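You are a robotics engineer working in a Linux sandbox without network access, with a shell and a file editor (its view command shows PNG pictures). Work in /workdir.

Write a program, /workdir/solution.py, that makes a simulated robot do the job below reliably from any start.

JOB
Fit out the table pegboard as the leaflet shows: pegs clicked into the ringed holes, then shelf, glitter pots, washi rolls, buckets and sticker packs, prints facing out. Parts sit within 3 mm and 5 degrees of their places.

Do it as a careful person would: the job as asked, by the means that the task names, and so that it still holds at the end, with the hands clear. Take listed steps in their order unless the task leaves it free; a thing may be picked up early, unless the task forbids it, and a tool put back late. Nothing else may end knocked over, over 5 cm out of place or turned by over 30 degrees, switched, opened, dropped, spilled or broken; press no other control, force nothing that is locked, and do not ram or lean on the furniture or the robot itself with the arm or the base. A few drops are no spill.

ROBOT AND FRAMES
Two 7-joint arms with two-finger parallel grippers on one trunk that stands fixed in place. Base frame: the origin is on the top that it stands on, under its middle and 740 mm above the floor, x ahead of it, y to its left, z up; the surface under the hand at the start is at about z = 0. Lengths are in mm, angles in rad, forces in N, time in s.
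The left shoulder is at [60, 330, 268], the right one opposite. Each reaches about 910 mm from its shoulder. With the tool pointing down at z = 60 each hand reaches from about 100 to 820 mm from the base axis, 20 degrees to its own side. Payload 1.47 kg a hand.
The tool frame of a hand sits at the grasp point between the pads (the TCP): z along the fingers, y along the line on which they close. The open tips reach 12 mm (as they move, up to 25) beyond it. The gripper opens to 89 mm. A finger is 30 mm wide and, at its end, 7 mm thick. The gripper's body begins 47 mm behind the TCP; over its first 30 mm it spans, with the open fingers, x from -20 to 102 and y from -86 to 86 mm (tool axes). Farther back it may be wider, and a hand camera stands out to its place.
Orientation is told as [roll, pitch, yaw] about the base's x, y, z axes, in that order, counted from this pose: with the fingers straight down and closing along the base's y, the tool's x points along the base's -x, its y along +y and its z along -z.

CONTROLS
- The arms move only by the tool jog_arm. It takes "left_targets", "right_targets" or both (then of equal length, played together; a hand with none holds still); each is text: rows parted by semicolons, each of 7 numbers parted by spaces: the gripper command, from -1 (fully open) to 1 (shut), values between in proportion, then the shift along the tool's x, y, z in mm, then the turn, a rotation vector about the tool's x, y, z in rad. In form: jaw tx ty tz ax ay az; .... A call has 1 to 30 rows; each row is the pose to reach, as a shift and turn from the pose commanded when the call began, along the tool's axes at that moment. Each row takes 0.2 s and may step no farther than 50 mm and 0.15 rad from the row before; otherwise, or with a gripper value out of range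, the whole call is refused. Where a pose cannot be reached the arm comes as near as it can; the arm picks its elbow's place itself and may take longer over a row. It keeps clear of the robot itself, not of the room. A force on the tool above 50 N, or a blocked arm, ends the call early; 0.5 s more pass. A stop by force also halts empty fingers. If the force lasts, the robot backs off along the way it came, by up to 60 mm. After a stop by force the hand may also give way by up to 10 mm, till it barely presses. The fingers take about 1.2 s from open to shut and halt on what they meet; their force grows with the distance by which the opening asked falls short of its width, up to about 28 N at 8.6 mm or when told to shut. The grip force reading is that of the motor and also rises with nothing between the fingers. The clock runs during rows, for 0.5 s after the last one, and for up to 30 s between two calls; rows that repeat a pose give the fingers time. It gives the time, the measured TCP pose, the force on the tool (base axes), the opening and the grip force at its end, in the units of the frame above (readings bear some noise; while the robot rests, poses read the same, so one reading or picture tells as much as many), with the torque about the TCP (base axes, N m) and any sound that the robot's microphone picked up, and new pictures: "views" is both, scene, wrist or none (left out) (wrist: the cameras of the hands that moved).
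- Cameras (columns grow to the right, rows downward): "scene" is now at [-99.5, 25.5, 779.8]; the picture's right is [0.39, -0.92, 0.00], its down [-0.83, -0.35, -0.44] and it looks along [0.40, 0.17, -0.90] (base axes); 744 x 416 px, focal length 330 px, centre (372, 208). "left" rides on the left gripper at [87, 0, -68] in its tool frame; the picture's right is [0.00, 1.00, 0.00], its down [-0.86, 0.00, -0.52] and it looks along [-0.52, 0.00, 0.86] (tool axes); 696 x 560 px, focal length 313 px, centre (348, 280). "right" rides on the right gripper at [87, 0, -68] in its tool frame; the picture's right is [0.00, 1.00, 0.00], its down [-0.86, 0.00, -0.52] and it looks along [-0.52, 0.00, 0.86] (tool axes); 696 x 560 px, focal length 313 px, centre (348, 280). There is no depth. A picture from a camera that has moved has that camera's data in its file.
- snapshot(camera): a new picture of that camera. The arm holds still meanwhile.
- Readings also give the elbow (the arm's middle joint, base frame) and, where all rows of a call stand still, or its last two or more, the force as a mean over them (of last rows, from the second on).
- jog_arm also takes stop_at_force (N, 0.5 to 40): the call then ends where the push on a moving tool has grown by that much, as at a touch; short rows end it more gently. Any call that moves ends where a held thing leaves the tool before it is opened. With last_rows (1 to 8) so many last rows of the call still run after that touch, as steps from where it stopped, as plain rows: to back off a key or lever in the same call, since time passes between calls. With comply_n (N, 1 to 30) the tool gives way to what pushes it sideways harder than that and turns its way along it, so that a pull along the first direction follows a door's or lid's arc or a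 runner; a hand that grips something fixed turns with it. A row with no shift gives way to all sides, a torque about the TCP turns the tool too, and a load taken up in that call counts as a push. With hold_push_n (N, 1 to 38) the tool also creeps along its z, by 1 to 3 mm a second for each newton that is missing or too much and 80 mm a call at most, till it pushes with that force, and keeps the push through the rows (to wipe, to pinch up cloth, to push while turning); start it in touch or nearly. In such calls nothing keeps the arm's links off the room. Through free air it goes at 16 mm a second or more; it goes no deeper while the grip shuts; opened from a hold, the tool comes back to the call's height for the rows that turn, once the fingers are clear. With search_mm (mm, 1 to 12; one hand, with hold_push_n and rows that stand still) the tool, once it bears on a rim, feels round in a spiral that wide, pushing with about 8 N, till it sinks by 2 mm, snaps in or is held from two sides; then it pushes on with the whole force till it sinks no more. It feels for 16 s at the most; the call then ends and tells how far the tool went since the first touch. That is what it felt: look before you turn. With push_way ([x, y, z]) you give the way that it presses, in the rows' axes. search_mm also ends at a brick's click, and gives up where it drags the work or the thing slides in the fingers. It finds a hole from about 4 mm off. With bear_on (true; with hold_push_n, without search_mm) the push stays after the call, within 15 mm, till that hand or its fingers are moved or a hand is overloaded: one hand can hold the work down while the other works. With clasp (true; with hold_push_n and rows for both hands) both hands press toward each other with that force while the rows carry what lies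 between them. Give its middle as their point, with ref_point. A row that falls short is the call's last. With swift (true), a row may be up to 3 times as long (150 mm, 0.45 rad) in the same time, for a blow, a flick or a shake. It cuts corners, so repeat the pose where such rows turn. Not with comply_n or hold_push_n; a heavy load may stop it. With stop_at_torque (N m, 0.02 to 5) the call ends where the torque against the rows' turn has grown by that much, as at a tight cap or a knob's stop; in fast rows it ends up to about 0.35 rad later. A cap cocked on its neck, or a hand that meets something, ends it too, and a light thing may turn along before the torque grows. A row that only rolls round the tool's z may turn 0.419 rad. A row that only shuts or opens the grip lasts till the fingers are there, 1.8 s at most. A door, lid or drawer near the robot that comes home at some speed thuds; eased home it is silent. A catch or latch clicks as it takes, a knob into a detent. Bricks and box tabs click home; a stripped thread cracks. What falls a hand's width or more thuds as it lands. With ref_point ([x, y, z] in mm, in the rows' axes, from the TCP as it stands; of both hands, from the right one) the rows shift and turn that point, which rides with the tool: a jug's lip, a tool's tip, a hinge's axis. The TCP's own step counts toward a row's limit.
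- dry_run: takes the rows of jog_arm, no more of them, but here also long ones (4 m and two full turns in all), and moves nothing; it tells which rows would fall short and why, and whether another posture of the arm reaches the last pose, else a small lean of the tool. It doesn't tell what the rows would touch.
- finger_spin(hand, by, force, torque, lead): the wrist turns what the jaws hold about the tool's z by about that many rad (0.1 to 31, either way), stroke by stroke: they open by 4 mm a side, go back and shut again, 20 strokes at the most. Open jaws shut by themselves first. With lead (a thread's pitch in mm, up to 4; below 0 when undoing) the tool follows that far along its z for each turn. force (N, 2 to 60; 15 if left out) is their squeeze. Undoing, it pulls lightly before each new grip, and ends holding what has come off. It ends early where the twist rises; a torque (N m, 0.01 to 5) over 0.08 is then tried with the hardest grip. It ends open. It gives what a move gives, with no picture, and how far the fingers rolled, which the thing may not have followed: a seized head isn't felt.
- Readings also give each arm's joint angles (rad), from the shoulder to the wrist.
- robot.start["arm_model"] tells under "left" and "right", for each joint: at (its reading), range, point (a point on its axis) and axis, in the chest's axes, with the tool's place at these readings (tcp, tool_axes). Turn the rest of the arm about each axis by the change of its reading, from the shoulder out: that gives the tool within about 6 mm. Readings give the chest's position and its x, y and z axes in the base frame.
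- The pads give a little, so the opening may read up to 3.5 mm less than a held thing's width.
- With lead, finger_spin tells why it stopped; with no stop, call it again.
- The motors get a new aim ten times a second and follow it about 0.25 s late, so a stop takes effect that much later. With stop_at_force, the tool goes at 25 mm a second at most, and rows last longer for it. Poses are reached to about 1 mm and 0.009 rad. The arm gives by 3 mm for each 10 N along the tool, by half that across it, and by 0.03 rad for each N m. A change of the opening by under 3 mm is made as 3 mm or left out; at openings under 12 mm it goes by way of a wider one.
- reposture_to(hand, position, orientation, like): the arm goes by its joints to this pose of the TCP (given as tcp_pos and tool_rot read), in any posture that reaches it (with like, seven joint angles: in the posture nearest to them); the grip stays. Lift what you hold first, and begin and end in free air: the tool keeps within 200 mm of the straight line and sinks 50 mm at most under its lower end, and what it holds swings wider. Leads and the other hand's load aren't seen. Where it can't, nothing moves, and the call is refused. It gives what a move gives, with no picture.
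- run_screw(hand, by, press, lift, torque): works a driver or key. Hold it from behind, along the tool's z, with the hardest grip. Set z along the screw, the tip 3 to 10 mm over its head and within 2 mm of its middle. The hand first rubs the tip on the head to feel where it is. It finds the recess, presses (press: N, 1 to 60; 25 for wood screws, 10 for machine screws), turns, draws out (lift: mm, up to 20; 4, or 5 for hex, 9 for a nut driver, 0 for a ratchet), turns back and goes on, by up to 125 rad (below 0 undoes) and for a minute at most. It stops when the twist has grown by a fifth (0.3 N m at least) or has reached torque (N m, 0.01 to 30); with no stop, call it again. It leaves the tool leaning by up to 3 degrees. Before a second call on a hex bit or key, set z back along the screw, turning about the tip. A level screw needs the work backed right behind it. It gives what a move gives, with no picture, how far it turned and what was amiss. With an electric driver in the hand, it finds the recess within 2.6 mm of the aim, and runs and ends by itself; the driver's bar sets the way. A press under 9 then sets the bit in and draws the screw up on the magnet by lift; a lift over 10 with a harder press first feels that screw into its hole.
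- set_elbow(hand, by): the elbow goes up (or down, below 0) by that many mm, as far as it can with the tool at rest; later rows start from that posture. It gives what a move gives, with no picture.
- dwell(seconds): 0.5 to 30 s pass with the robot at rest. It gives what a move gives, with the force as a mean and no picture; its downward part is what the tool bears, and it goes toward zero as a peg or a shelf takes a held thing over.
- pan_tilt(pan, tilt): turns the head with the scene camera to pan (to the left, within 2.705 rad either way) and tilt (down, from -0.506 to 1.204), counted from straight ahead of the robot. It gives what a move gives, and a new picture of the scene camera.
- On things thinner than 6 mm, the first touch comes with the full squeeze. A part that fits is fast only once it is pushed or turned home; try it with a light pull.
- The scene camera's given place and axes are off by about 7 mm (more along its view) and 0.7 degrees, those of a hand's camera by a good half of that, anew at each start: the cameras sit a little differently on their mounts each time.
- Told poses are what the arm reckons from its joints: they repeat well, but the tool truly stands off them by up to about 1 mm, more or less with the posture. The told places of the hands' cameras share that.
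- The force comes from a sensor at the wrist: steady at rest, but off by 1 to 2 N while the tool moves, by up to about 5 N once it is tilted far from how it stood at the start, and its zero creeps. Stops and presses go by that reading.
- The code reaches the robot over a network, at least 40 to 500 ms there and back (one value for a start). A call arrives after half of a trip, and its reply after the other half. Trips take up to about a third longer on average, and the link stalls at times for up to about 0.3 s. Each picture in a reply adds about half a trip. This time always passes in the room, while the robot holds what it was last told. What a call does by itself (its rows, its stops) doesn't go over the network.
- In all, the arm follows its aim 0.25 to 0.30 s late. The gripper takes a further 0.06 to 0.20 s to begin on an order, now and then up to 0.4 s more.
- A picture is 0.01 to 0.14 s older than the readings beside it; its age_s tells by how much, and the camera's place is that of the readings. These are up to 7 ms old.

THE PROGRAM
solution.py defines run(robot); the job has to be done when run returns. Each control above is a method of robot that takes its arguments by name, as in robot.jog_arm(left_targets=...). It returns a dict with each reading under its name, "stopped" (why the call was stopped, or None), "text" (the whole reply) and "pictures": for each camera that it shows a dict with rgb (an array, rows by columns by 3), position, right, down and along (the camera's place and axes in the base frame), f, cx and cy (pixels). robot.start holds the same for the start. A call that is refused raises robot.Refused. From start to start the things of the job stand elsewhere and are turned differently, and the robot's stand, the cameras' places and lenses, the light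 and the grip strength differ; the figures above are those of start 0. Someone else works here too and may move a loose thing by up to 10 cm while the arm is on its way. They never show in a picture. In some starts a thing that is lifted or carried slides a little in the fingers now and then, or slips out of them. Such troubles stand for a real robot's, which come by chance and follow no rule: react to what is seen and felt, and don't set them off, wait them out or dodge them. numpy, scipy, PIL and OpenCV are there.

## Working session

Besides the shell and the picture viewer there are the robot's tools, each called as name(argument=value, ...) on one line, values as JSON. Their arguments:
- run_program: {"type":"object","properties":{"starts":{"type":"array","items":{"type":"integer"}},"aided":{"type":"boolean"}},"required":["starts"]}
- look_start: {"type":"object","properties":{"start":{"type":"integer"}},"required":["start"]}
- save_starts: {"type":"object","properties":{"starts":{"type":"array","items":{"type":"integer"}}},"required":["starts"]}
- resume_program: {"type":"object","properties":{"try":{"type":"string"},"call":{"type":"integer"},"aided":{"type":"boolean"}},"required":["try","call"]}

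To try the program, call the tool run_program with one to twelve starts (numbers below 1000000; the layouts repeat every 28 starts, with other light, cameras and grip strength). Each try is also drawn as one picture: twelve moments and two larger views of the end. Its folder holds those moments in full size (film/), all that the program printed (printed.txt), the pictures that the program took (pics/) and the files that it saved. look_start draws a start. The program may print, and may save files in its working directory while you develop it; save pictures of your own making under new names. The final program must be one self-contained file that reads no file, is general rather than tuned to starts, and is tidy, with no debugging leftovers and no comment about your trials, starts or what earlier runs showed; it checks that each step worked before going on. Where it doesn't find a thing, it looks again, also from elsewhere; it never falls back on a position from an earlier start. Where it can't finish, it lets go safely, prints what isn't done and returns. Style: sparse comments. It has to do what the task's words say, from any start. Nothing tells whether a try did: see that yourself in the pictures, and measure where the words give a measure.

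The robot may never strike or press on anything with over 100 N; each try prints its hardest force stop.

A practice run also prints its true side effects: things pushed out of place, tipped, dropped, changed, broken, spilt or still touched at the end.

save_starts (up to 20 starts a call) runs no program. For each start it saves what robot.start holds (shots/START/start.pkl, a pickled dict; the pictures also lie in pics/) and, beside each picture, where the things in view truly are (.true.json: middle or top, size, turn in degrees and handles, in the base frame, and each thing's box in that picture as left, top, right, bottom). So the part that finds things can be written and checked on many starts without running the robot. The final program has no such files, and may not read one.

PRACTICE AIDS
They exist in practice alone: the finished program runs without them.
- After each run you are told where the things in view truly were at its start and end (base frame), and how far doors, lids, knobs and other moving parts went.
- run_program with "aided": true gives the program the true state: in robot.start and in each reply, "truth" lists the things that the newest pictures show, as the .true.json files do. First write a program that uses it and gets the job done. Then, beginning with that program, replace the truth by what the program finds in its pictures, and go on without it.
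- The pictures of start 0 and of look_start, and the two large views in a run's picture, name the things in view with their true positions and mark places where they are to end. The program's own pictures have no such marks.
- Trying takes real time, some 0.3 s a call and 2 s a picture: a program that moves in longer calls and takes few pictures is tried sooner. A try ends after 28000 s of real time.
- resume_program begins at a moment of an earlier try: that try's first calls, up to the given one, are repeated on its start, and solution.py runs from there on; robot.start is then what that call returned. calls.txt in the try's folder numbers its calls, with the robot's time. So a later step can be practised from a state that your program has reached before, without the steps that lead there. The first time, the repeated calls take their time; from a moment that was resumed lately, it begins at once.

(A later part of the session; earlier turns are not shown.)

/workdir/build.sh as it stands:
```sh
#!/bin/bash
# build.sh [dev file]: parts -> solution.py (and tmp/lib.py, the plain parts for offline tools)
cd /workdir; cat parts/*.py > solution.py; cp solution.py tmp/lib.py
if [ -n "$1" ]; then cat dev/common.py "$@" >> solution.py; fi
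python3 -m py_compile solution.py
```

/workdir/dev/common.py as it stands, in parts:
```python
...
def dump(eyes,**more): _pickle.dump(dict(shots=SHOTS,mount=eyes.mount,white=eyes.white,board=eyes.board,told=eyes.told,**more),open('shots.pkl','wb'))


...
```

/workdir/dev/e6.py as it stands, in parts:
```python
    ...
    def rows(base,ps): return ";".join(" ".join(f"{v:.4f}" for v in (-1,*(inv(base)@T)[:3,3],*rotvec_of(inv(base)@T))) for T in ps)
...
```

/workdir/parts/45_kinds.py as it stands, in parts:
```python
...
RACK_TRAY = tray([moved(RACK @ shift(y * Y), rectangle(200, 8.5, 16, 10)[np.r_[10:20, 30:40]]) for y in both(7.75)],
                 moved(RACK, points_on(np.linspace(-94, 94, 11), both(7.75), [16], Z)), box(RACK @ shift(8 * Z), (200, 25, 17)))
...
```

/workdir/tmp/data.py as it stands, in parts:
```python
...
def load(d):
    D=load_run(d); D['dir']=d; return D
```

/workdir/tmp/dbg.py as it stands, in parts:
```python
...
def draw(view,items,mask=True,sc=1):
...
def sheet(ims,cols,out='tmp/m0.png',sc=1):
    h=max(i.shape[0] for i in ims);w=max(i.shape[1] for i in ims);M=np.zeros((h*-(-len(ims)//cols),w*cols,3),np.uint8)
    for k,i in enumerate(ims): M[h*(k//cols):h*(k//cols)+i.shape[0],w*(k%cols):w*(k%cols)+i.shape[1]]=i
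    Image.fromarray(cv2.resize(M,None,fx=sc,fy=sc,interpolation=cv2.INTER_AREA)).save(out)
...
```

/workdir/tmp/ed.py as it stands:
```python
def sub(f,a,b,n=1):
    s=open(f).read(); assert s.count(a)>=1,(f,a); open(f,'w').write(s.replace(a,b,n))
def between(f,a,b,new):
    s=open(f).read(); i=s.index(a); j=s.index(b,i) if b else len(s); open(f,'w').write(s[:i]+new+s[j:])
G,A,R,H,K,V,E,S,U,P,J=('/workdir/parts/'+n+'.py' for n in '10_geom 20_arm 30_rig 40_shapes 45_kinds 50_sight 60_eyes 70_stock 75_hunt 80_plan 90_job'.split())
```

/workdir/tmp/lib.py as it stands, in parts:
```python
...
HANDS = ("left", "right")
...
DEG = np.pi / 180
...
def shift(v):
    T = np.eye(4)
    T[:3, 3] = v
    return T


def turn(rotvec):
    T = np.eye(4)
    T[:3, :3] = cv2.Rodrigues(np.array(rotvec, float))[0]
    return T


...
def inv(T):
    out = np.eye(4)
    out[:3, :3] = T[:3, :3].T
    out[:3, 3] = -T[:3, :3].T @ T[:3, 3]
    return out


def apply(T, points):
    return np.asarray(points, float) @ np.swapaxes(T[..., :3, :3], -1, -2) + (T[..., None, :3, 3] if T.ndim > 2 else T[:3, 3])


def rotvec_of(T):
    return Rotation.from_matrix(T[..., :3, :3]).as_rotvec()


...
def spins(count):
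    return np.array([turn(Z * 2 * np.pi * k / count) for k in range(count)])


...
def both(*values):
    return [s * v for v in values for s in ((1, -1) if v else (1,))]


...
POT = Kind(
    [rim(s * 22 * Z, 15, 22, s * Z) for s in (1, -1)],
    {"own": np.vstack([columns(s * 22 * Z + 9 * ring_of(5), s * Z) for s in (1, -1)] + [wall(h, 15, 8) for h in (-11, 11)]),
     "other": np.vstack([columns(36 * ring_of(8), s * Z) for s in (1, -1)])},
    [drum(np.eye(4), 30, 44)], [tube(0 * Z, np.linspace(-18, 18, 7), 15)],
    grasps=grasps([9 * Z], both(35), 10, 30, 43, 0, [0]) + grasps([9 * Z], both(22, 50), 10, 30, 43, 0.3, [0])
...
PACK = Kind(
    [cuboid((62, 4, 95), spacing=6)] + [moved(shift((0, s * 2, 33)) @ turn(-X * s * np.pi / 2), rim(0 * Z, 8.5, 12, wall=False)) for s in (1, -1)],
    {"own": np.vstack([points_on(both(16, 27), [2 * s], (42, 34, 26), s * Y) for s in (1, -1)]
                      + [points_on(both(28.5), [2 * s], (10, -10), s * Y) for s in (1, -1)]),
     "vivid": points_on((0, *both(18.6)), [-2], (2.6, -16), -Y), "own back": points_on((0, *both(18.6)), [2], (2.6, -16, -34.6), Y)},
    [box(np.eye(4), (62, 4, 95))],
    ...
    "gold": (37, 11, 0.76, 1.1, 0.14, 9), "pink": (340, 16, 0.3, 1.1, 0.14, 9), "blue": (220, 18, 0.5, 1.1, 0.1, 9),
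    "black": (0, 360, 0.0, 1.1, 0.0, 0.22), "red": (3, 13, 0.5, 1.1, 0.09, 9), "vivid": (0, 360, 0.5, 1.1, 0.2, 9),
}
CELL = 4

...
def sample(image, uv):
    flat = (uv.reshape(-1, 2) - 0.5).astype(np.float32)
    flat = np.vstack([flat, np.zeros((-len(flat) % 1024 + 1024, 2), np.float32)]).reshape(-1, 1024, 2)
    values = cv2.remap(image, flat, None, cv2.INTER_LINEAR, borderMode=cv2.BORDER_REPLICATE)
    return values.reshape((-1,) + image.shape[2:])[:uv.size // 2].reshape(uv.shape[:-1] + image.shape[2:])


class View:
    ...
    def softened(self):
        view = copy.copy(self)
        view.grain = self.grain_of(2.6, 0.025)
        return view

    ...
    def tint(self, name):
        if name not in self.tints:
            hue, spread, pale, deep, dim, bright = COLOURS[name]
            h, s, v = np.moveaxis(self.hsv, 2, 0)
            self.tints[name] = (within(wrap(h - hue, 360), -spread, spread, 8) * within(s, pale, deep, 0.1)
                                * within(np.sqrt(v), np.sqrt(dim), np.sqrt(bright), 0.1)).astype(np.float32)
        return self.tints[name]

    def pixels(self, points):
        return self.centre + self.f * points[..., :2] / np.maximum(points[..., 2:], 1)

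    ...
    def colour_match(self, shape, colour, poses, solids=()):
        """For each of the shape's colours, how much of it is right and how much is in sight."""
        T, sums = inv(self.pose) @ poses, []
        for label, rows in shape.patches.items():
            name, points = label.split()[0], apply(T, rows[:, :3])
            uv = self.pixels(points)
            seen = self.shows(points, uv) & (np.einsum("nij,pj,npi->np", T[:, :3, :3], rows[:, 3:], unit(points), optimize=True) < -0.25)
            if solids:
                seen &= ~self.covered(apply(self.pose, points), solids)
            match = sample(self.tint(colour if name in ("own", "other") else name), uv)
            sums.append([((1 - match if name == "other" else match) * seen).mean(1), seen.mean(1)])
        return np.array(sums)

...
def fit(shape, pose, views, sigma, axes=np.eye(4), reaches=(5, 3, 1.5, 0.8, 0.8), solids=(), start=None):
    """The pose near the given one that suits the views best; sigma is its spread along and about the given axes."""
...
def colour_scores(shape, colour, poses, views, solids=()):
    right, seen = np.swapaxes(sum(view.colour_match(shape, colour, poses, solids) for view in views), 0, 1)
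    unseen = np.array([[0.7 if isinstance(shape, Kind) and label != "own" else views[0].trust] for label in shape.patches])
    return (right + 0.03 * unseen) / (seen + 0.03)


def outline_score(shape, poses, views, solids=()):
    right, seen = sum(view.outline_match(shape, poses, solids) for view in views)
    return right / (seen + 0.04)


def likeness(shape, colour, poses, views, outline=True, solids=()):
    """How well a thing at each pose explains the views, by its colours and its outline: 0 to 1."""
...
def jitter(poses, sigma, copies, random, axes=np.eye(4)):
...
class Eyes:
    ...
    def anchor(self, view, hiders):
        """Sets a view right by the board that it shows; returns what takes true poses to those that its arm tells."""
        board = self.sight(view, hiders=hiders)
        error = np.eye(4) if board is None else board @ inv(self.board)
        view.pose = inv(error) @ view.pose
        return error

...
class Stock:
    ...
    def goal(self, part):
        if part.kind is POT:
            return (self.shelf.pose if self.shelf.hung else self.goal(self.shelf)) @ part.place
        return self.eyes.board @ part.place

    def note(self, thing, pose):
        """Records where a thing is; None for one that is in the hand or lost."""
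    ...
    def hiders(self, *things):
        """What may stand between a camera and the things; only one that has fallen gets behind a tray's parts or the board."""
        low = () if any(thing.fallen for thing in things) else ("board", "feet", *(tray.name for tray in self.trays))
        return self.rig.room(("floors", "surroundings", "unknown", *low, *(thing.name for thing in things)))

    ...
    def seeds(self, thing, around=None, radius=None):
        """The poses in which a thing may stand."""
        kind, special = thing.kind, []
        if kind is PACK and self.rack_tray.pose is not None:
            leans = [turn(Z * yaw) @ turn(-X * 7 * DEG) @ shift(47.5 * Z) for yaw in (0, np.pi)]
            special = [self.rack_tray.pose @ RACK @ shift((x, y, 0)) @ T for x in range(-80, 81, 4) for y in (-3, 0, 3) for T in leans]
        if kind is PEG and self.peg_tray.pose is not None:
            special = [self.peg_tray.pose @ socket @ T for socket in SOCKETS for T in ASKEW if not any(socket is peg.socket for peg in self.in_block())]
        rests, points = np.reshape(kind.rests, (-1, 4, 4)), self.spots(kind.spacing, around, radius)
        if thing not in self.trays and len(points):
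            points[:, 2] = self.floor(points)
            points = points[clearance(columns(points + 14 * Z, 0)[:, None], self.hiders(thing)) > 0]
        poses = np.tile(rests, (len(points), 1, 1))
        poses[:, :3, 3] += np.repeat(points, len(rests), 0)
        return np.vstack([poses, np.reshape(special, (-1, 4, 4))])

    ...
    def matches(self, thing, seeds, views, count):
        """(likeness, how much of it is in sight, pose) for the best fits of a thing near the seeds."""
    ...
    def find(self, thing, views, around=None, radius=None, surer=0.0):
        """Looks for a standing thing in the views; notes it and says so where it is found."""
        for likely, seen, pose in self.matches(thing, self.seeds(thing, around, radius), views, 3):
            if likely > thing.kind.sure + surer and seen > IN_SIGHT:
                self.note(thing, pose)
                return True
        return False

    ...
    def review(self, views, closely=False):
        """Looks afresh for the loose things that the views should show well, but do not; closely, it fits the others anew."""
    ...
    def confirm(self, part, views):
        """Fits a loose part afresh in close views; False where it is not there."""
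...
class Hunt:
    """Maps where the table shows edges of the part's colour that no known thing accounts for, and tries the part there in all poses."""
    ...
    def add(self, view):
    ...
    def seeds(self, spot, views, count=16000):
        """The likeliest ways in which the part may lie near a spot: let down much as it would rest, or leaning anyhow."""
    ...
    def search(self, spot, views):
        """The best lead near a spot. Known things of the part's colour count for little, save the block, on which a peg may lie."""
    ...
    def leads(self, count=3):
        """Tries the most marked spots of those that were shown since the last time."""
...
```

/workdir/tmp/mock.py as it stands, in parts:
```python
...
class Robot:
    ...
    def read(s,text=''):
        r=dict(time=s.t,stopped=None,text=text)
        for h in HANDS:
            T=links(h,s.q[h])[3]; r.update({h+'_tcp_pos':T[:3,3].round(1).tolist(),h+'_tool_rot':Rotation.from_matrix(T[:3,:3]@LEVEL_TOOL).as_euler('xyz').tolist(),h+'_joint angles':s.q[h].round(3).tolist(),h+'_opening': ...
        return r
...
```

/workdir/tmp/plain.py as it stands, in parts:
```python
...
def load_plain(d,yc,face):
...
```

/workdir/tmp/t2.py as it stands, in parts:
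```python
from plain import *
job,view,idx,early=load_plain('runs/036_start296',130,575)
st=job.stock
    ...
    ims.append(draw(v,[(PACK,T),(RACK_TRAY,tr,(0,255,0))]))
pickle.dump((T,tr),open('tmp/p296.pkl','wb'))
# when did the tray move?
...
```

View /workdir/runs/036_start299/film.png

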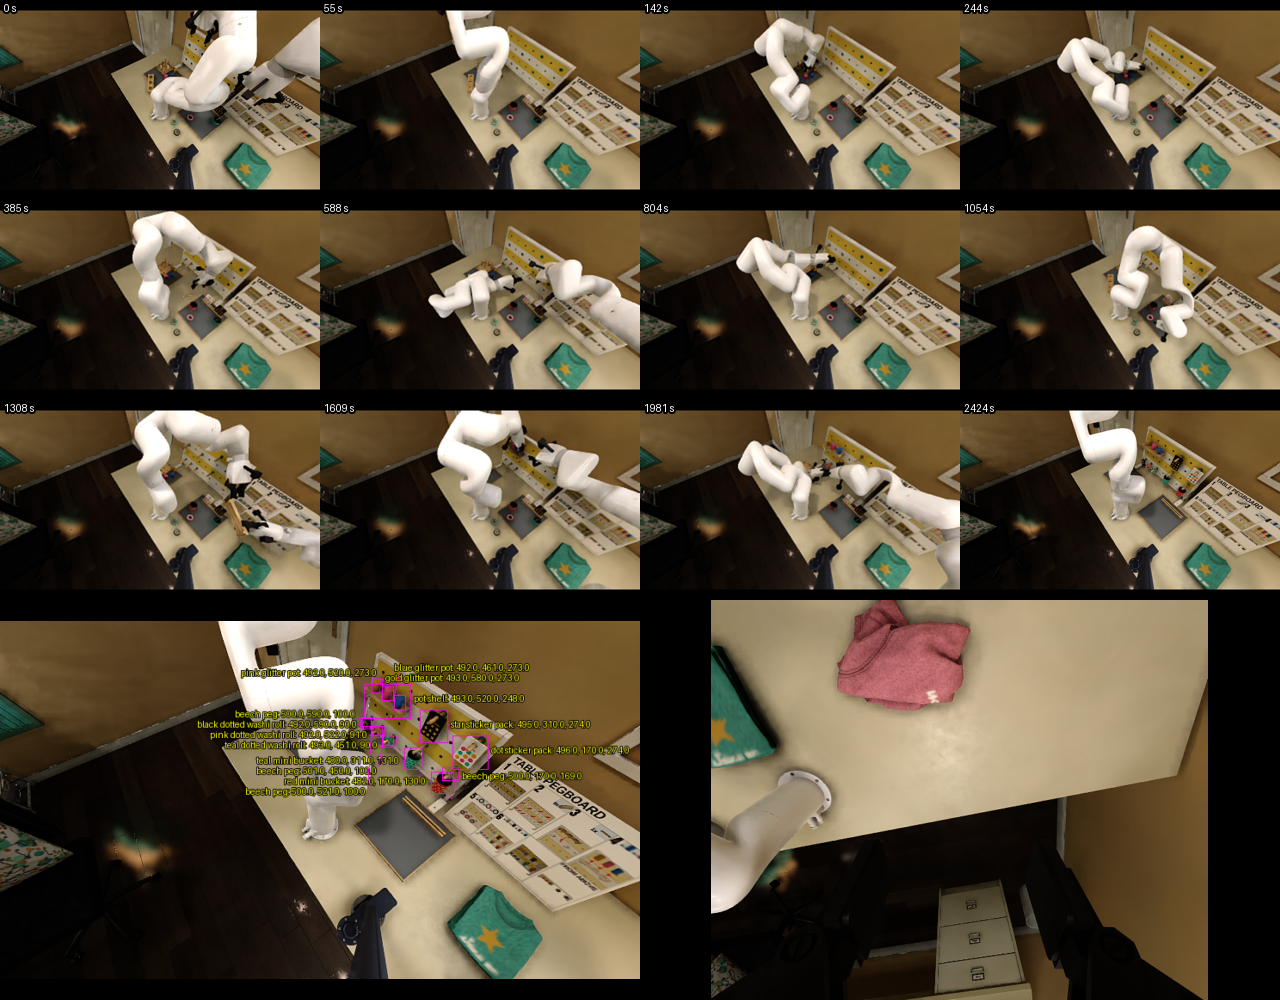

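```bash
cd /workdir && cp -r parts tmp/parts_v2 && cat > tmp/t3.py <<'EOF'
from plain import *
job,view,idx,early=load_plain('runs/036_start296',130,575)
st=job.stock
vs=[view(i) for i in early]
for t in st.trays: st.find(t,vs)
pack=st.parts[-1]; st.find(pack,vs); was=pack.pose; tray0=st.rack_tray.pose
for p in st.parts[:-1]:
    p.socket=None; p.hung=p.done=True; st.note(p,st.eyes.board@p.place if p.kind is not POT else st.goal(p))
del st.rig.solids['floors'][:0]
T0,tr=pickle.load(open('tmp/p296.pkl','rb'))
def say(tag,T): print(tag,None if T is None else (T[:3,3],'yaw',round(np.arctan2(T[1,0],T[0,0])/DEG,1),'up',T[:3,2]))
vs=[view(i,20) for i in (888,891)]
print('confirm',st.confirm(pack,vs)); say('pack',pack.pose)
st.note(pack,was)
print('find',[(round(l,2),round(s,2),T[:3,3],T[:3,2]) for l,s,T in st.matches(pack,st.seeds(pack,was[:3,3],130),vs,3)])
st.review(vs,True); say('tray after review',st.rack_tray.pose); say('pack',pack.pose)
print('find',[(round(l,2),round(s,2),T[:3,3],T[:3,2]) for l,s,T in st.matches(pack,st.seeds(pack,was[:3,3],130),vs,3)])
st.note(st.rack_tray,tray0); st.note(pack,None); pack.fallen=True
h=Hunt(st,pack); vs=[view(898),view(901)]
for v in vs: h.add(v)
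st.review(vs); say('tray',st.rack_tray.pose)
l=h.search(was[:3,3]*(1,1,0)+8*Z,vs); print(l.merit); say('hunt',l.pose)
for l in h.leads(): print(l.merit); say('lead',l.pose)
for pair in ((904,907),(941,944),(907,918)):
    vs=[view(i) for i in pair]; st.review(vs,True)
    l=h.search(np.array([441,-75,50.]),vs); print(pair,l.merit); say('verify',l.pose)
EOF
export OMP_NUM_THREADS=1; time timeout 300 python tmp/t3.py
```

```text
confirm False
pack (array([452.29, -73.92,  54.23]), 'yaw', np.float64(-88.0), 'up', array([ 0.1 , -0.  ,  0.99]))
find [(np.float64(0.46), np.float64(0.58), array([ 443.58, -198.47,   50.83]), array([-0.12, -0.08,  0.99])), (np.float64(0.42), np.float64(1.15), array([442.4 , -68.29,  53.78]), array([-0.06,  0.03,  1.  ])), (np.float64(0.37), np.float64(0.31), array([ 439.16, -214.72,   55.4 ]), array([-0.14,  0.01,  0.99]))]
tray after review (array([ 358.34, -128.68,    0.44]), 'yaw', np.float64(1.2), 'up', array([0.01, 0.  , 1.  ]))
pack (array([452.29, -73.92,  54.23]), 'yaw', np.float64(-88.0), 'up', array([ 0.1 , -0.  ,  0.99]))
find [(np.float64(0.43), np.float64(0.45), array([ 457.81, -204.35,   52.74]), array([-0.09, -0.04,  1.  ])), (np.float64(0.42), np.float64(0.34), array([ 451.61, -211.42,   56.37]), array([-0.13,  0.03,  0.99])), (np.float64(0.3), np.float64(0.45), array([ 447.09, -204.14,   53.7 ]), array([-0.2 , -0.02,  0.98]))]
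tray (array([ 348.23, -128.52,    0.43]), 'yaw', np.float64(-0.5), 'up', array([0., 0., 1.]))
0.6243218484753672
hunt (array([ 443.67, -109.31,   62.95]), 'yaw', np.float64(107.9), 'up', array([-0.03, -0.35,  0.94]))
0.6534121230616929
lead (array([ 522.86, -257.09,   42.89]), 'yaw', np.float64(-56.3), 'up', array([-0.21, -0.4 ,  0.89]))
0.5968989279059108
lead (array([191.98, -74.37,   6.54]), 'yaw', np.float64(160.4), 'up', array([0.3 , 0.88, 0.36]))
0.4705245597952955
lead (array([ 544.01, -220.78,   41.85]), 'yaw', np.float64(91.9), 'up', array([ 0.62, -0.06,  0.78]))
(904, 907) 0.6648007993436545
verify (array([ 481.24, -147.73,  115.3 ]), 'yaw', np.float64(89.2), 'up', array([0.18, 0.32, 0.93]))
(941, 944) 0.6316502491798334
verify (array([439.46, -70.47,  70.02]), 'yaw', np.float64(91.3), 'up', array([-0.05, -0.13,  0.99]))
(907, 918) 0.6988729561521329
verify (array([435.45, -86.33,  72.08]), 'yaw', np.float64(-86.7), 'up', array([-0.35, -0.14,  0.93]))
real	0m48.294s
user	0m48.266s
sys	0m0.332s
```

```bash
cd /workdir && cat > tmp/e.py <<'EOF'
from ed import *
sub(V,""""vivid": (0, 360, 0.5, 1.1, 0.2, 9),
""",""""vivid": (0, 360, 0.5, 1.1, 0.2, 9),
    "shaded": (30, 10, 0.25, 0.4, 0.3, 0.6),
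""")
sub(V,"""            sums.append([((1 - match if name == "other" else match)""","""            if name == "own" and colour == "white":
                steep = poses[:, 2, :3] @ rows[:, 3:].T < 0.3
                match = np.maximum(match, 0.6 * steep * sample(self.tint("shaded"), uv))
            sums.append([((1 - match if name == "other" else match)""")
sub(S,"""            leans = [turn(Z * yaw) @ turn(-X * 7 * DEG) @ shift(47.5 * Z) for yaw in (0, np.pi)]""",
"""            leans = [turn(X * lean * DEG) @ shift(47.5 * Z) @ T for lean in both(7) for T in spins(2)]""")
EOF
cd tmp && python e.py && cd .. && grep -n -A3 "^def spins\|^def both" parts/*.py && ./build.sh && export OMP_NUM_THREADS=1; time timeout 300 python tmp/t3.py
```

```text
parts/45_kinds.py:7:def spins(count):
parts/45_kinds.py-8-    return np.array([turn(Z * 2 * np.pi * k / count) for k in range(count)])
parts/45_kinds.py-9-
parts/45_kinds.py-10-
--
parts/45_kinds.py:33:def both(*values):
parts/45_kinds.py-34-    return [s * v for v in values for s in ((1, -1) if v else (1,))]
parts/45_kinds.py-35-
parts/45_kinds.py-36-
confirm False
pack (array([452.29, -73.92,  54.23]), 'yaw', np.float64(-88.0), 'up', array([ 0.1 , -0.  ,  0.99]))
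find [(np.float64(0.51), np.float64(0.95), array([440.97, -80.99,  55.96]), array([-0.1 ,  0.01,  0.99])), (np.float64(0.51), np.float64(0.74), array([439.81, -72.82,  51.17]), array([-0.11,  0.  ,  0.99]))]
tray after review (array([ 358.34, -128.68,    0.44]), 'yaw', np.float64(1.2), 'up', array([0.01, 0.  , 1.  ]))
pack (array([452.29, -73.92,  54.23]), 'yaw', np.float64(-88.0), 'up', array([ 0.1 , -0.  ,  0.99]))
find [(np.float64(0.54), np.float64(0.8), array([439.87, -73.99,  51.01]), array([-0.11, -0.05,  0.99])), (np.float64(0.47), np.float64(0.46), array([ 448.06, -200.13,   53.47]), array([-0.1 , -0.09,  0.99])), (np.float64(0.37), np.float64(0.96), array([445.5 , -79.97,  55.25]), array([-0.12,  0.01,  0.99]))]
tray (array([ 348.23, -128.52,    0.43]), 'yaw', np.float64(-0.5), 'up', array([0., 0., 1.]))
0.5546035257868139
hunt (array([ 441.55, -104.13,   34.4 ]), 'yaw', np.float64(165.1), 'up', array([-0.13,  0.99, -0.07]))
0.5919924226245339
lead (array([ 540.17, -251.72,   34.12]), 'yaw', np.float64(-4.6), 'up', array([-0.11, -0.64,  0.76]))
0.5880231385334922
lead (array([195.79, -69.39,  12.99]), 'yaw', np.float64(-19.0), 'up', array([-0.29, -0.87, -0.4 ]))
0.49787085935677144
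lead (array([ 555.53, -232.59,   43.45]), 'yaw', np.float64(85.7), 'up', array([0.08, 0.32, 0.95]))
(904, 907) 0.6246702633070593
verify (array([ 480.91, -151.12,  106.11]), 'yaw', np.float64(85.9), 'up', array([0.18, 0.28, 0.94]))
(941, 944) 0.6491760719429378
verify (array([451.28, -98.69,  53.05]), 'yaw', np.float64(88.4), 'up', array([-0.06, -0.01,  1.  ]))
(907, 918) 0.6726124826299353
verify (array([440.83, -84.87,  65.89]), 'yaw', np.float64(-81.9), 'up', array([-0.34, -0.14,  0.93]))
real	0m50.812s
user	0m50.817s
sys	0m0.346s
```

```bash
cd /workdir && cat > tmp/t4.py <<'EOF'
from plain import *
job,view,idx,early=load_plain('runs/036_start296',130,575)
st=job.stock
for p in st.parts:
    p.socket=None; p.hung=p.done=True; st.note(p,st.eyes.board@p.place if p.kind is not POT else st.goal(p))
for i in (752,756,764,767,790,793,802,805,831,834,843,846,864,867):
    job.eyes.anchor(view(i,30),st.hiders())
print(job.eyes.board[:3,3],{h:(job.eyes.mount[h][:3,3],rotvec_of(job.eyes.mount[h])/DEG) for h in HANDS})
I=(888,891,898,901,904,907,936,941)
vs=[view(i,20 if i in(888,891,932,936) else 89) for i in I]
T=shift((441,-75,54))@turn(Z*-88*DEG)@turn(X*7*DEG)
for k in range(3):
    S=jitter(T[None],np.array([2,4,1,.03,.02,.03])/(1+k),4000,np.random.default_rng(0)); sc=outline_score(PACK,S,vs); T=S[sc.argmax()]
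T=fit(PACK,T,vs,(1,1,1,.01,.01,.01),reaches=(1.5,1,.8)); print(T)
ims=[]
for i,v in zip(I,vs):
    print(i,likeness(PACK,'white',T[None],[v]),outline_score(PACK,T[None],[v]),colour_scores(PACK,'white',T[None],[v]).ravel())
    im=draw(v,[(PACK,T)],False,3); u,w=(v.pixels(apply(inv(v.pose),T[:3,3]))*3).astype(int)
    im=np.pad(im,((300,300),(300,300),(0,0))); ims.append(np.clip(im[w+70:w+530,u+100:u+500]*1.4,0,255).astype(np.uint8))
sheet(ims,4)
EOF
export OMP_NUM_THREADS=1; time timeout 300 python tmp/t4.py
```

```text
[576.19 129.41 100.05] {'left': (array([0.5 , 2.62, 4.54]), array([-0.09,  0.26, -0.32])), 'right': (array([-0.  ,  3.91, -3.3 ]), array([ 0.34, -0.61, -0.51]))}
[[  0.01   0.99  -0.12 441.79]
 [ -1.     0.01   0.03 -79.85]
 [  0.03   0.12   0.99  53.98]
 [  0.     0.     0.     1.  ]]
888 [0.52] [0.44] [0.58 0.7  0.61]
891 [0.49] [0.45] [0.33 0.7  0.7 ]
898 [0.53] [0.51] [0.33 0.7  0.7 ]
901 [0.52] [0.5] [0.33 0.7  0.7 ]
904 [0.47] [0.4] [0.56 0.7  0.41]
907 [0.45] [0.3] [0.69 0.7  0.7 ]
936 [0.55] [0.56] [0.33 0.7  0.7 ]
941 [0.54] [0.53] [0.33 0.7  0.7 ]
real	0m11.719s
user	0m11.295s
sys	0m0.497s
```

View /workdir/tmp/m0.png

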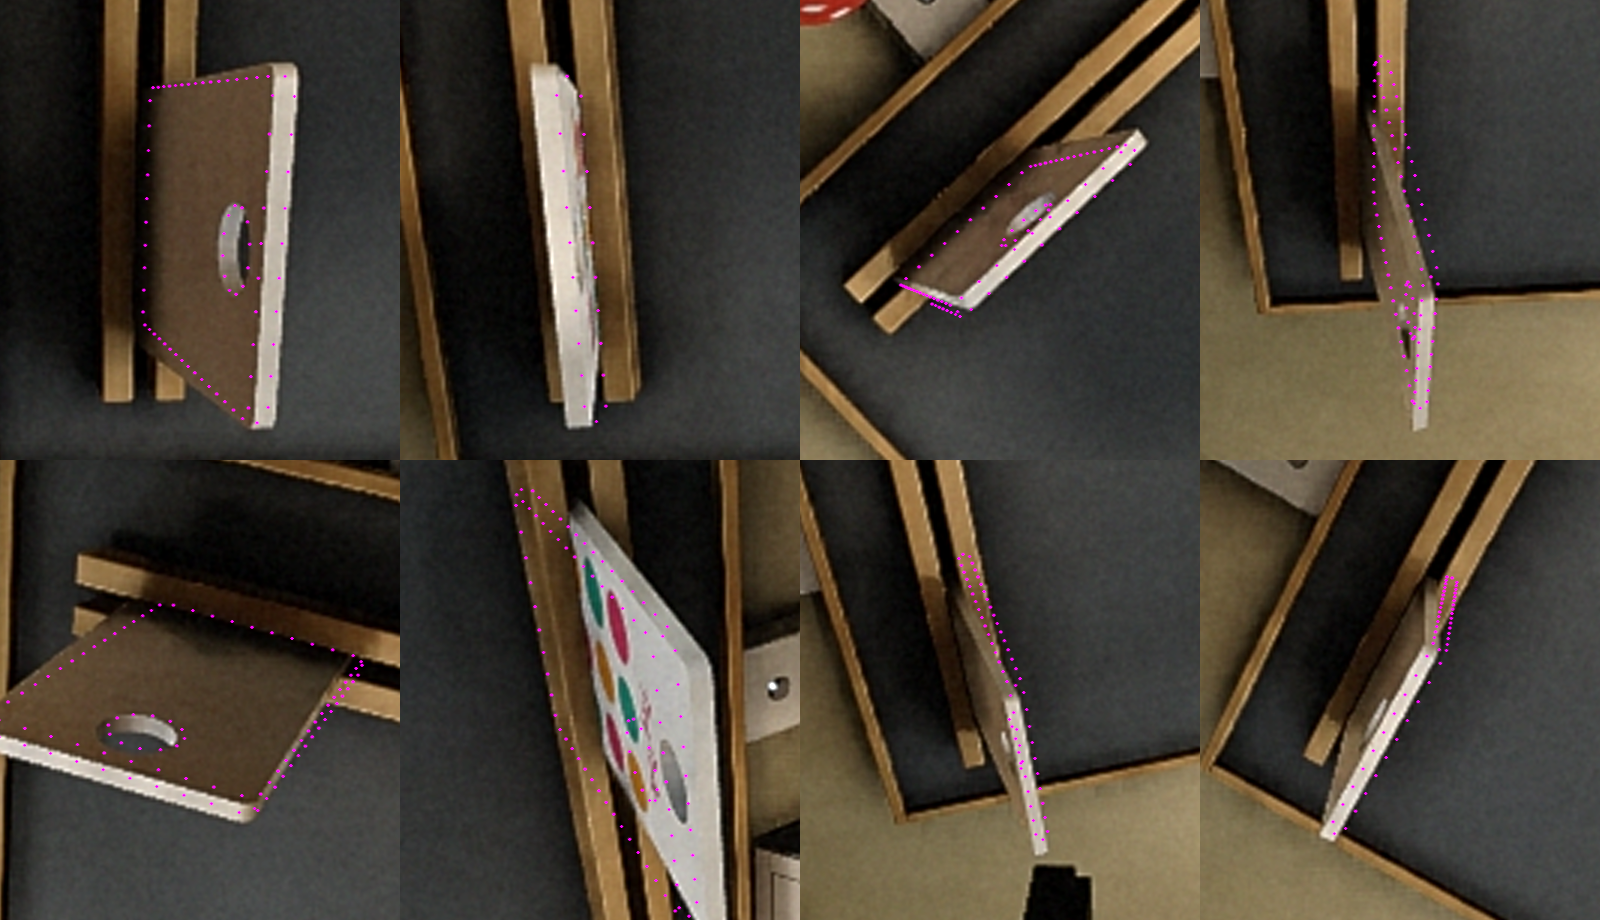

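```bash
cd /workdir && python - <<'EOF'
s=open('tmp/t4.py').read()
a=s.index("for k in range(3):"); b=s.index("T=fit(")
s=s[:a]+"""rnd=np.random.default_rng(0); soft=[v.softened() for v in vs]
S=jitter(T[None],np.array([4,5,3,.04,.1,.04]),6000,rnd)
for k,V in ((.5,soft),(.3,soft),(.15,vs),(.08,vs)):
    S=jitter(S[np.argsort(-outline_score(PACK,S,V))[:100]],np.array([4,5,3,.04,.1,.04])*k,15,rnd)
T=S[outline_score(PACK,S,vs).argmax()]
"""+s[b:]+"\npickle.dump(T,open('tmp/p296b.pkl','wb'))\n"
open('tmp/t4.py','w').write(s)
EOF
export OMP_NUM_THREADS=1; time timeout 300 python tmp/t4.py
```

```text
[576.19 129.41 100.05] {'left': (array([0.5 , 2.62, 4.54]), array([-0.09,  0.26, -0.32])), 'right': (array([-0.  ,  3.91, -3.3 ]), array([ 0.34, -0.61, -0.51]))}
[[  0.02   0.99  -0.17 445.35]
 [ -1.     0.02  -0.01 -79.46]
 [ -0.     0.17   0.99  63.67]
 [  0.     0.     0.     1.  ]]
888 [0.56] [0.58] [0.57 0.7  0.39]
891 [0.57] [0.59] [0.33 0.7  0.7 ]
898 [0.56] [0.58] [0.33 0.7  0.7 ]
901 [0.55] [0.55] [0.33 0.7  0.7 ]
904 [0.53] [0.55] [0.51 0.7  0.39]
907 [0.63] [0.58] [0.67 0.7  0.7 ]
936 [0.57] [0.6] [0.33 0.7  0.7 ]
941 [0.58] [0.62] [0.33 0.7  0.7 ]
real	0m12.017s
user	0m11.654s
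sys	0m0.472s
```

View /workdir/tmp/m0.png

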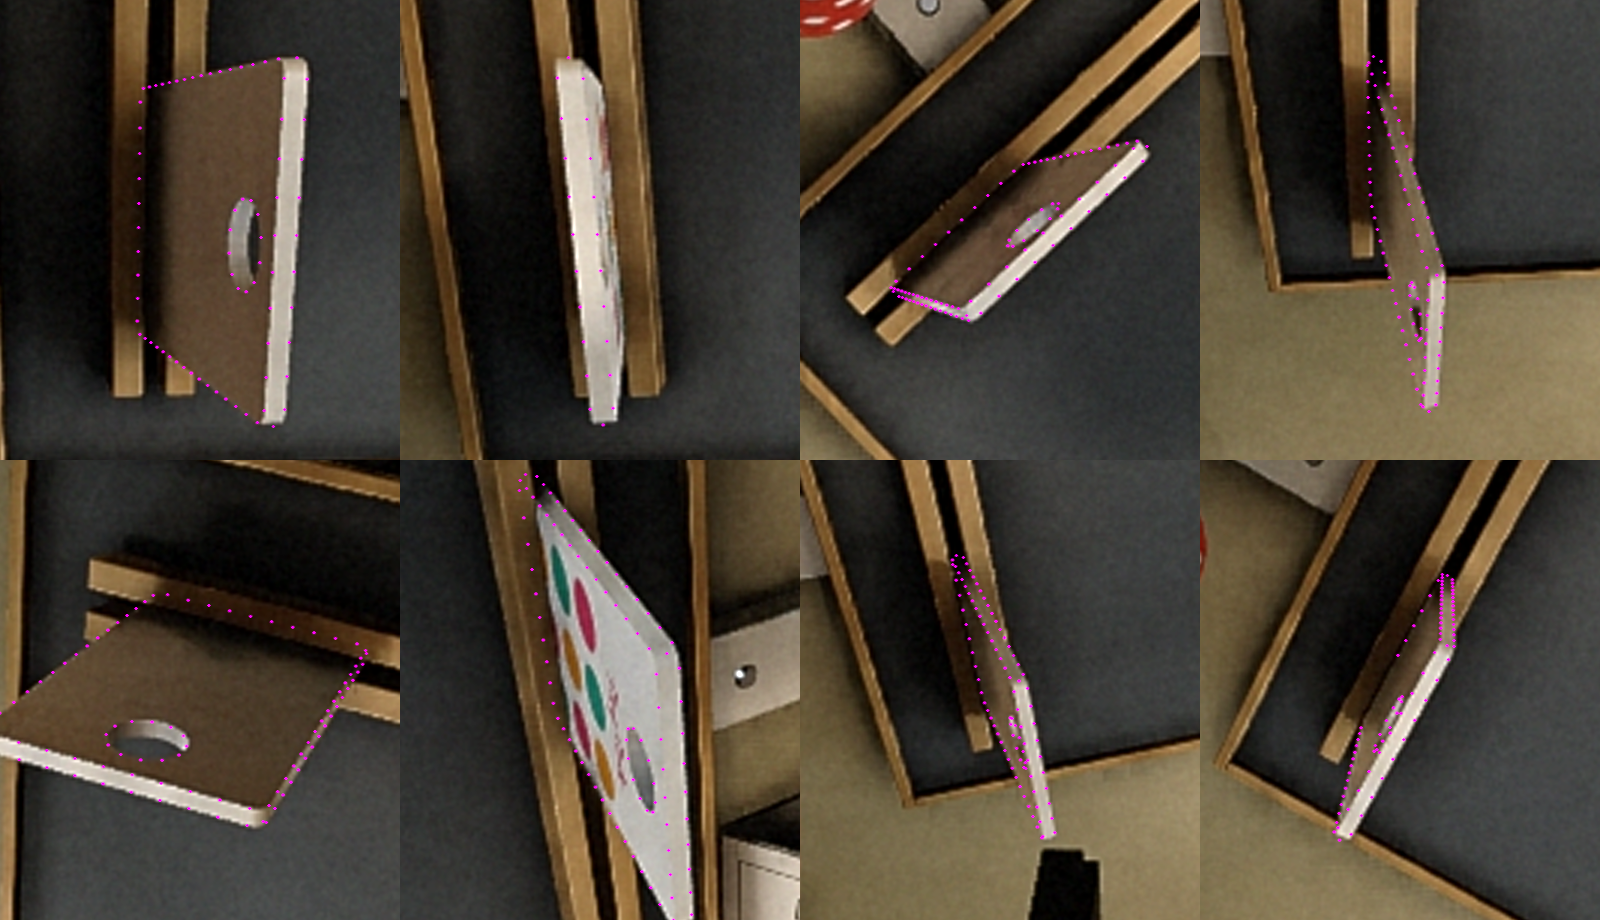

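```bash
cd /workdir && cat > tmp/t5.py <<'EOF'
from plain import *
job,view,idx,early=load_plain('runs/036_start296',130,575)
st=job.stock
rnd=np.random.default_rng(0)
def free(shape,T,vs,sg):
    soft=[v.softened() for v in vs]; sg=np.array(sg); S=jitter(T[None],sg,4000,rnd)
    for k,V in ((.5,soft),(.3,soft),(.15,vs),(.08,vs)):
        S=jitter(S[np.argsort(-outline_score(shape,S,V))[:100]],sg*k,12,rnd)
    T=fit(shape,S[outline_score(shape,S,vs).argmax()],vs,sg/4,reaches=(1.5,1,.8)); return T,outline_score(shape,T[None],vs)
T0=shift((350,-130,0))
for I in ((24,28),(732,735,756),(767,780,793),(816,821),(843,851,864,877),(888,891,898,901,904,907),(1059,1064,1067,1073),(1320,1326,1329,1332)):
    vs=[view(i,30) for i in I]
    T,s=free(RACK_TRAY,T0,vs,(6,6,3,.02,.02,.04)); print(I,T[:3,3],rotvec_of(T)/DEG,s)
ims=[draw(view(i,30),[(RACK_TRAY,T0,(0,255,0))],False) for i in (805,816,821,831,834,843,864,877)]
sheet(ims,4,sc=.62)
EOF
export OMP_NUM_THREADS=1; time timeout 300 python tmp/t5.py; sed -n 735,785p runs/036_start296/calls.txt | tr '\n' ' '; sed -n 60,93p parts/45_kinds.py
```

```text
(24, 28) [ 352.88 -130.88   -2.94] [ 0.12 -0.64  1.07] [0.64]
(732, 735, 756) [ 347.39 -130.89   -4.28] [-0.01 -1.52  1.07] [0.5]
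(767, 780, 793) [ 352.46 -130.99   -2.65] [0.34 0.23 1.22] [0.55]
(816, 821) [ 352.8  -129.62   -3.92] [-0.3  -0.72  0.79] [0.79]
(843, 851, 864, 877) [ 357.09 -135.36    4.94] [-3.45 -0.93  1.36] [0.85]
(888, 891, 898, 901, 904, 907) [ 359.05 -136.24    2.27] [ 0.05 -3.84  1.23] [0.84]
(1059, 1064, 1067, 1073) [ 359.07 -135.3     4.51] [-0.12 -2.48  1.18] [0.66]
(1320, 1326, 1329, 1332) [ 350.58 -139.14   -2.13] [-0.18 -0.24  4.8 ] [0.88]
735 1805.3 s jog_arm 736 1806.6 s jog_arm 737 1808.4 s jog_arm 738 1811.3 s jog_arm 739 1813.0 s reposture_to 740 1814.6 s jog_arm 741 1815.9 s dwell 742 1816.3 s snapshot 743 1818.5 s jog_arm 744 1819.7 s dwell 745 1821.1 s dwell 746 1821.3 s snapshot 747 1823.4 s jog_arm 748 1827.5 s jog_arm 749 1828.8 s jog_arm 750 1830.8 s jog_arm 751 1832.7 s jog_arm 752 1834.1 s jog_arm 753 1838.1 s jog_arm 754 1840.5 s jog_arm 755 1841.8 s dwell 756 1842.1 s snapshot 757 1849.7 s jog_arm 758 1850.9 s dwell 759 1851.3 s snapshot 760 1856.1 s jog_arm 761 1857.3 s jog_arm 762 1858.5 s jog_arm 763 1859.8 s jog_arm 764 1861.6 s jog_arm 765 1863.7 s jog_arm 766 1865.0 s dwell 767 1866.2 s dwell 768 1866.5 s snapshot 769 1869.0 s jog_arm 770 1870.3 s dwell 771 1870.6 s snapshot 772 1878.3 s jog_arm 773 1879.3 s jog_arm 774 1881.1 s jog_arm 775 1882.4 s dwell 776 1882.7 s snapshot 777 1890.7 s jog_arm 778 1894.4 s jog_arm 779 1895.9 s reposture_to 780 1897.6 s jog_arm 781 1898.9 s dwell 782 1899.2 s snapshot 783 1904.0 s jog_arm 784 1905.2 s jog_arm 785 1907.2 s jog_arm 

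def points_on(xs, ys, zs, normal):
    return columns(np.array(list(itertools.product(xs, ys, zs)), float), normal)


def rectangle(length, width, height, count):
    corners = [(a * length / 2, b * width / 2, height) for a, b in ((1, 1), (-1, 1), (-1, -1), (1, -1))]
    return np.vstack([edge(corners[i - 1], corners[i], Z, Z, count) for i in range(4)])


def handle(count):
    angles = np.linspace(0.1, np.pi - 0.1, count)
    centres = np.stack([27.5 * np.cos(angles), 0 * angles, 4.7 + 41 * np.sin(angles)], 1)
    return columns(centres, unit(np.stack([-27.5 * np.sin(angles), 0 * angles, 41 * np.cos(angles)], 1)), 1.1, 0)


def tray(edges, wood, insert):
    border = [(x, y) for x in both(1) for y in both(0, 0.4, 0.8)] + [(x, y) for y in both(1) for x in both(0, 0.4, 0.8)]
    inner, outer = (columns([(*np.where(np.abs(p) == 1, TRAY_INSIDE + d, TRAY_INSIDE) * p, z) for p in border], Z) for d, z in ((-9, 6), (14, 0)))
    rims = [box(shift((x, 0, 6)), (5, 260, 13.5)) for x in both(137.5)] + [box(shift((0, y, 6)), (280, 5, 13.5)) for y in both(127.5)]
    return Shape([rectangle(*TRAY_INSIDE * 2, 12.5, 16), rectangle(279, 259, 12.5, 8), *edges], {"dim": inner, "light": outer, "wood": wood},
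                 rims + [insert], rests=resting(0, yaws=48), spacing=16, sure=0.6)


TRAY_FLOOR, BLOCK_TOP, TRAY_INSIDE = 6.0, 24.0, np.array([135.5, 125.5])
BLOCK, RACK = shift((60, 45, 0)), shift((95, 0, TRAY_FLOOR)) @ turn(Z * np.pi / 2)
SOCKETS = [BLOCK @ shift((x, y, 48.5)) for x in (-45, 0, 45) for y in (-45, 0, 45)]
ASKEW = [np.eye(4)] + [shift(-24.5 * Z) @ turn(way * tilt * DEG) @ shift(38 * Z) for way in ring_of(12) for tilt in (8, 16, 24)]
PEG_TRAY = tray([moved(BLOCK, rectangle(120, 120, BLOCK_TOP, 14))], moved(BLOCK, points_on(both(22, 55), both(22, 55), [BLOCK_TOP], Z)),
                box(BLOCK @ shift(15 * Z), (120, 120, 19)))
RACK_TRAY = tray([moved(RACK @ shift(y * Y), rectangle(200, 8.5, 16, 10)[np.r_[10:20, 30:40]]) for y in both(7.75)],
                 moved(RACK, points_on(np.linspace(-94, 94, 11), both(7.75), [16], Z)), box(RACK @ shift(8 * Z), (200, 25, 17)))

real	0m16.965s
user	0m16.686s
sys	0m0.453s
```

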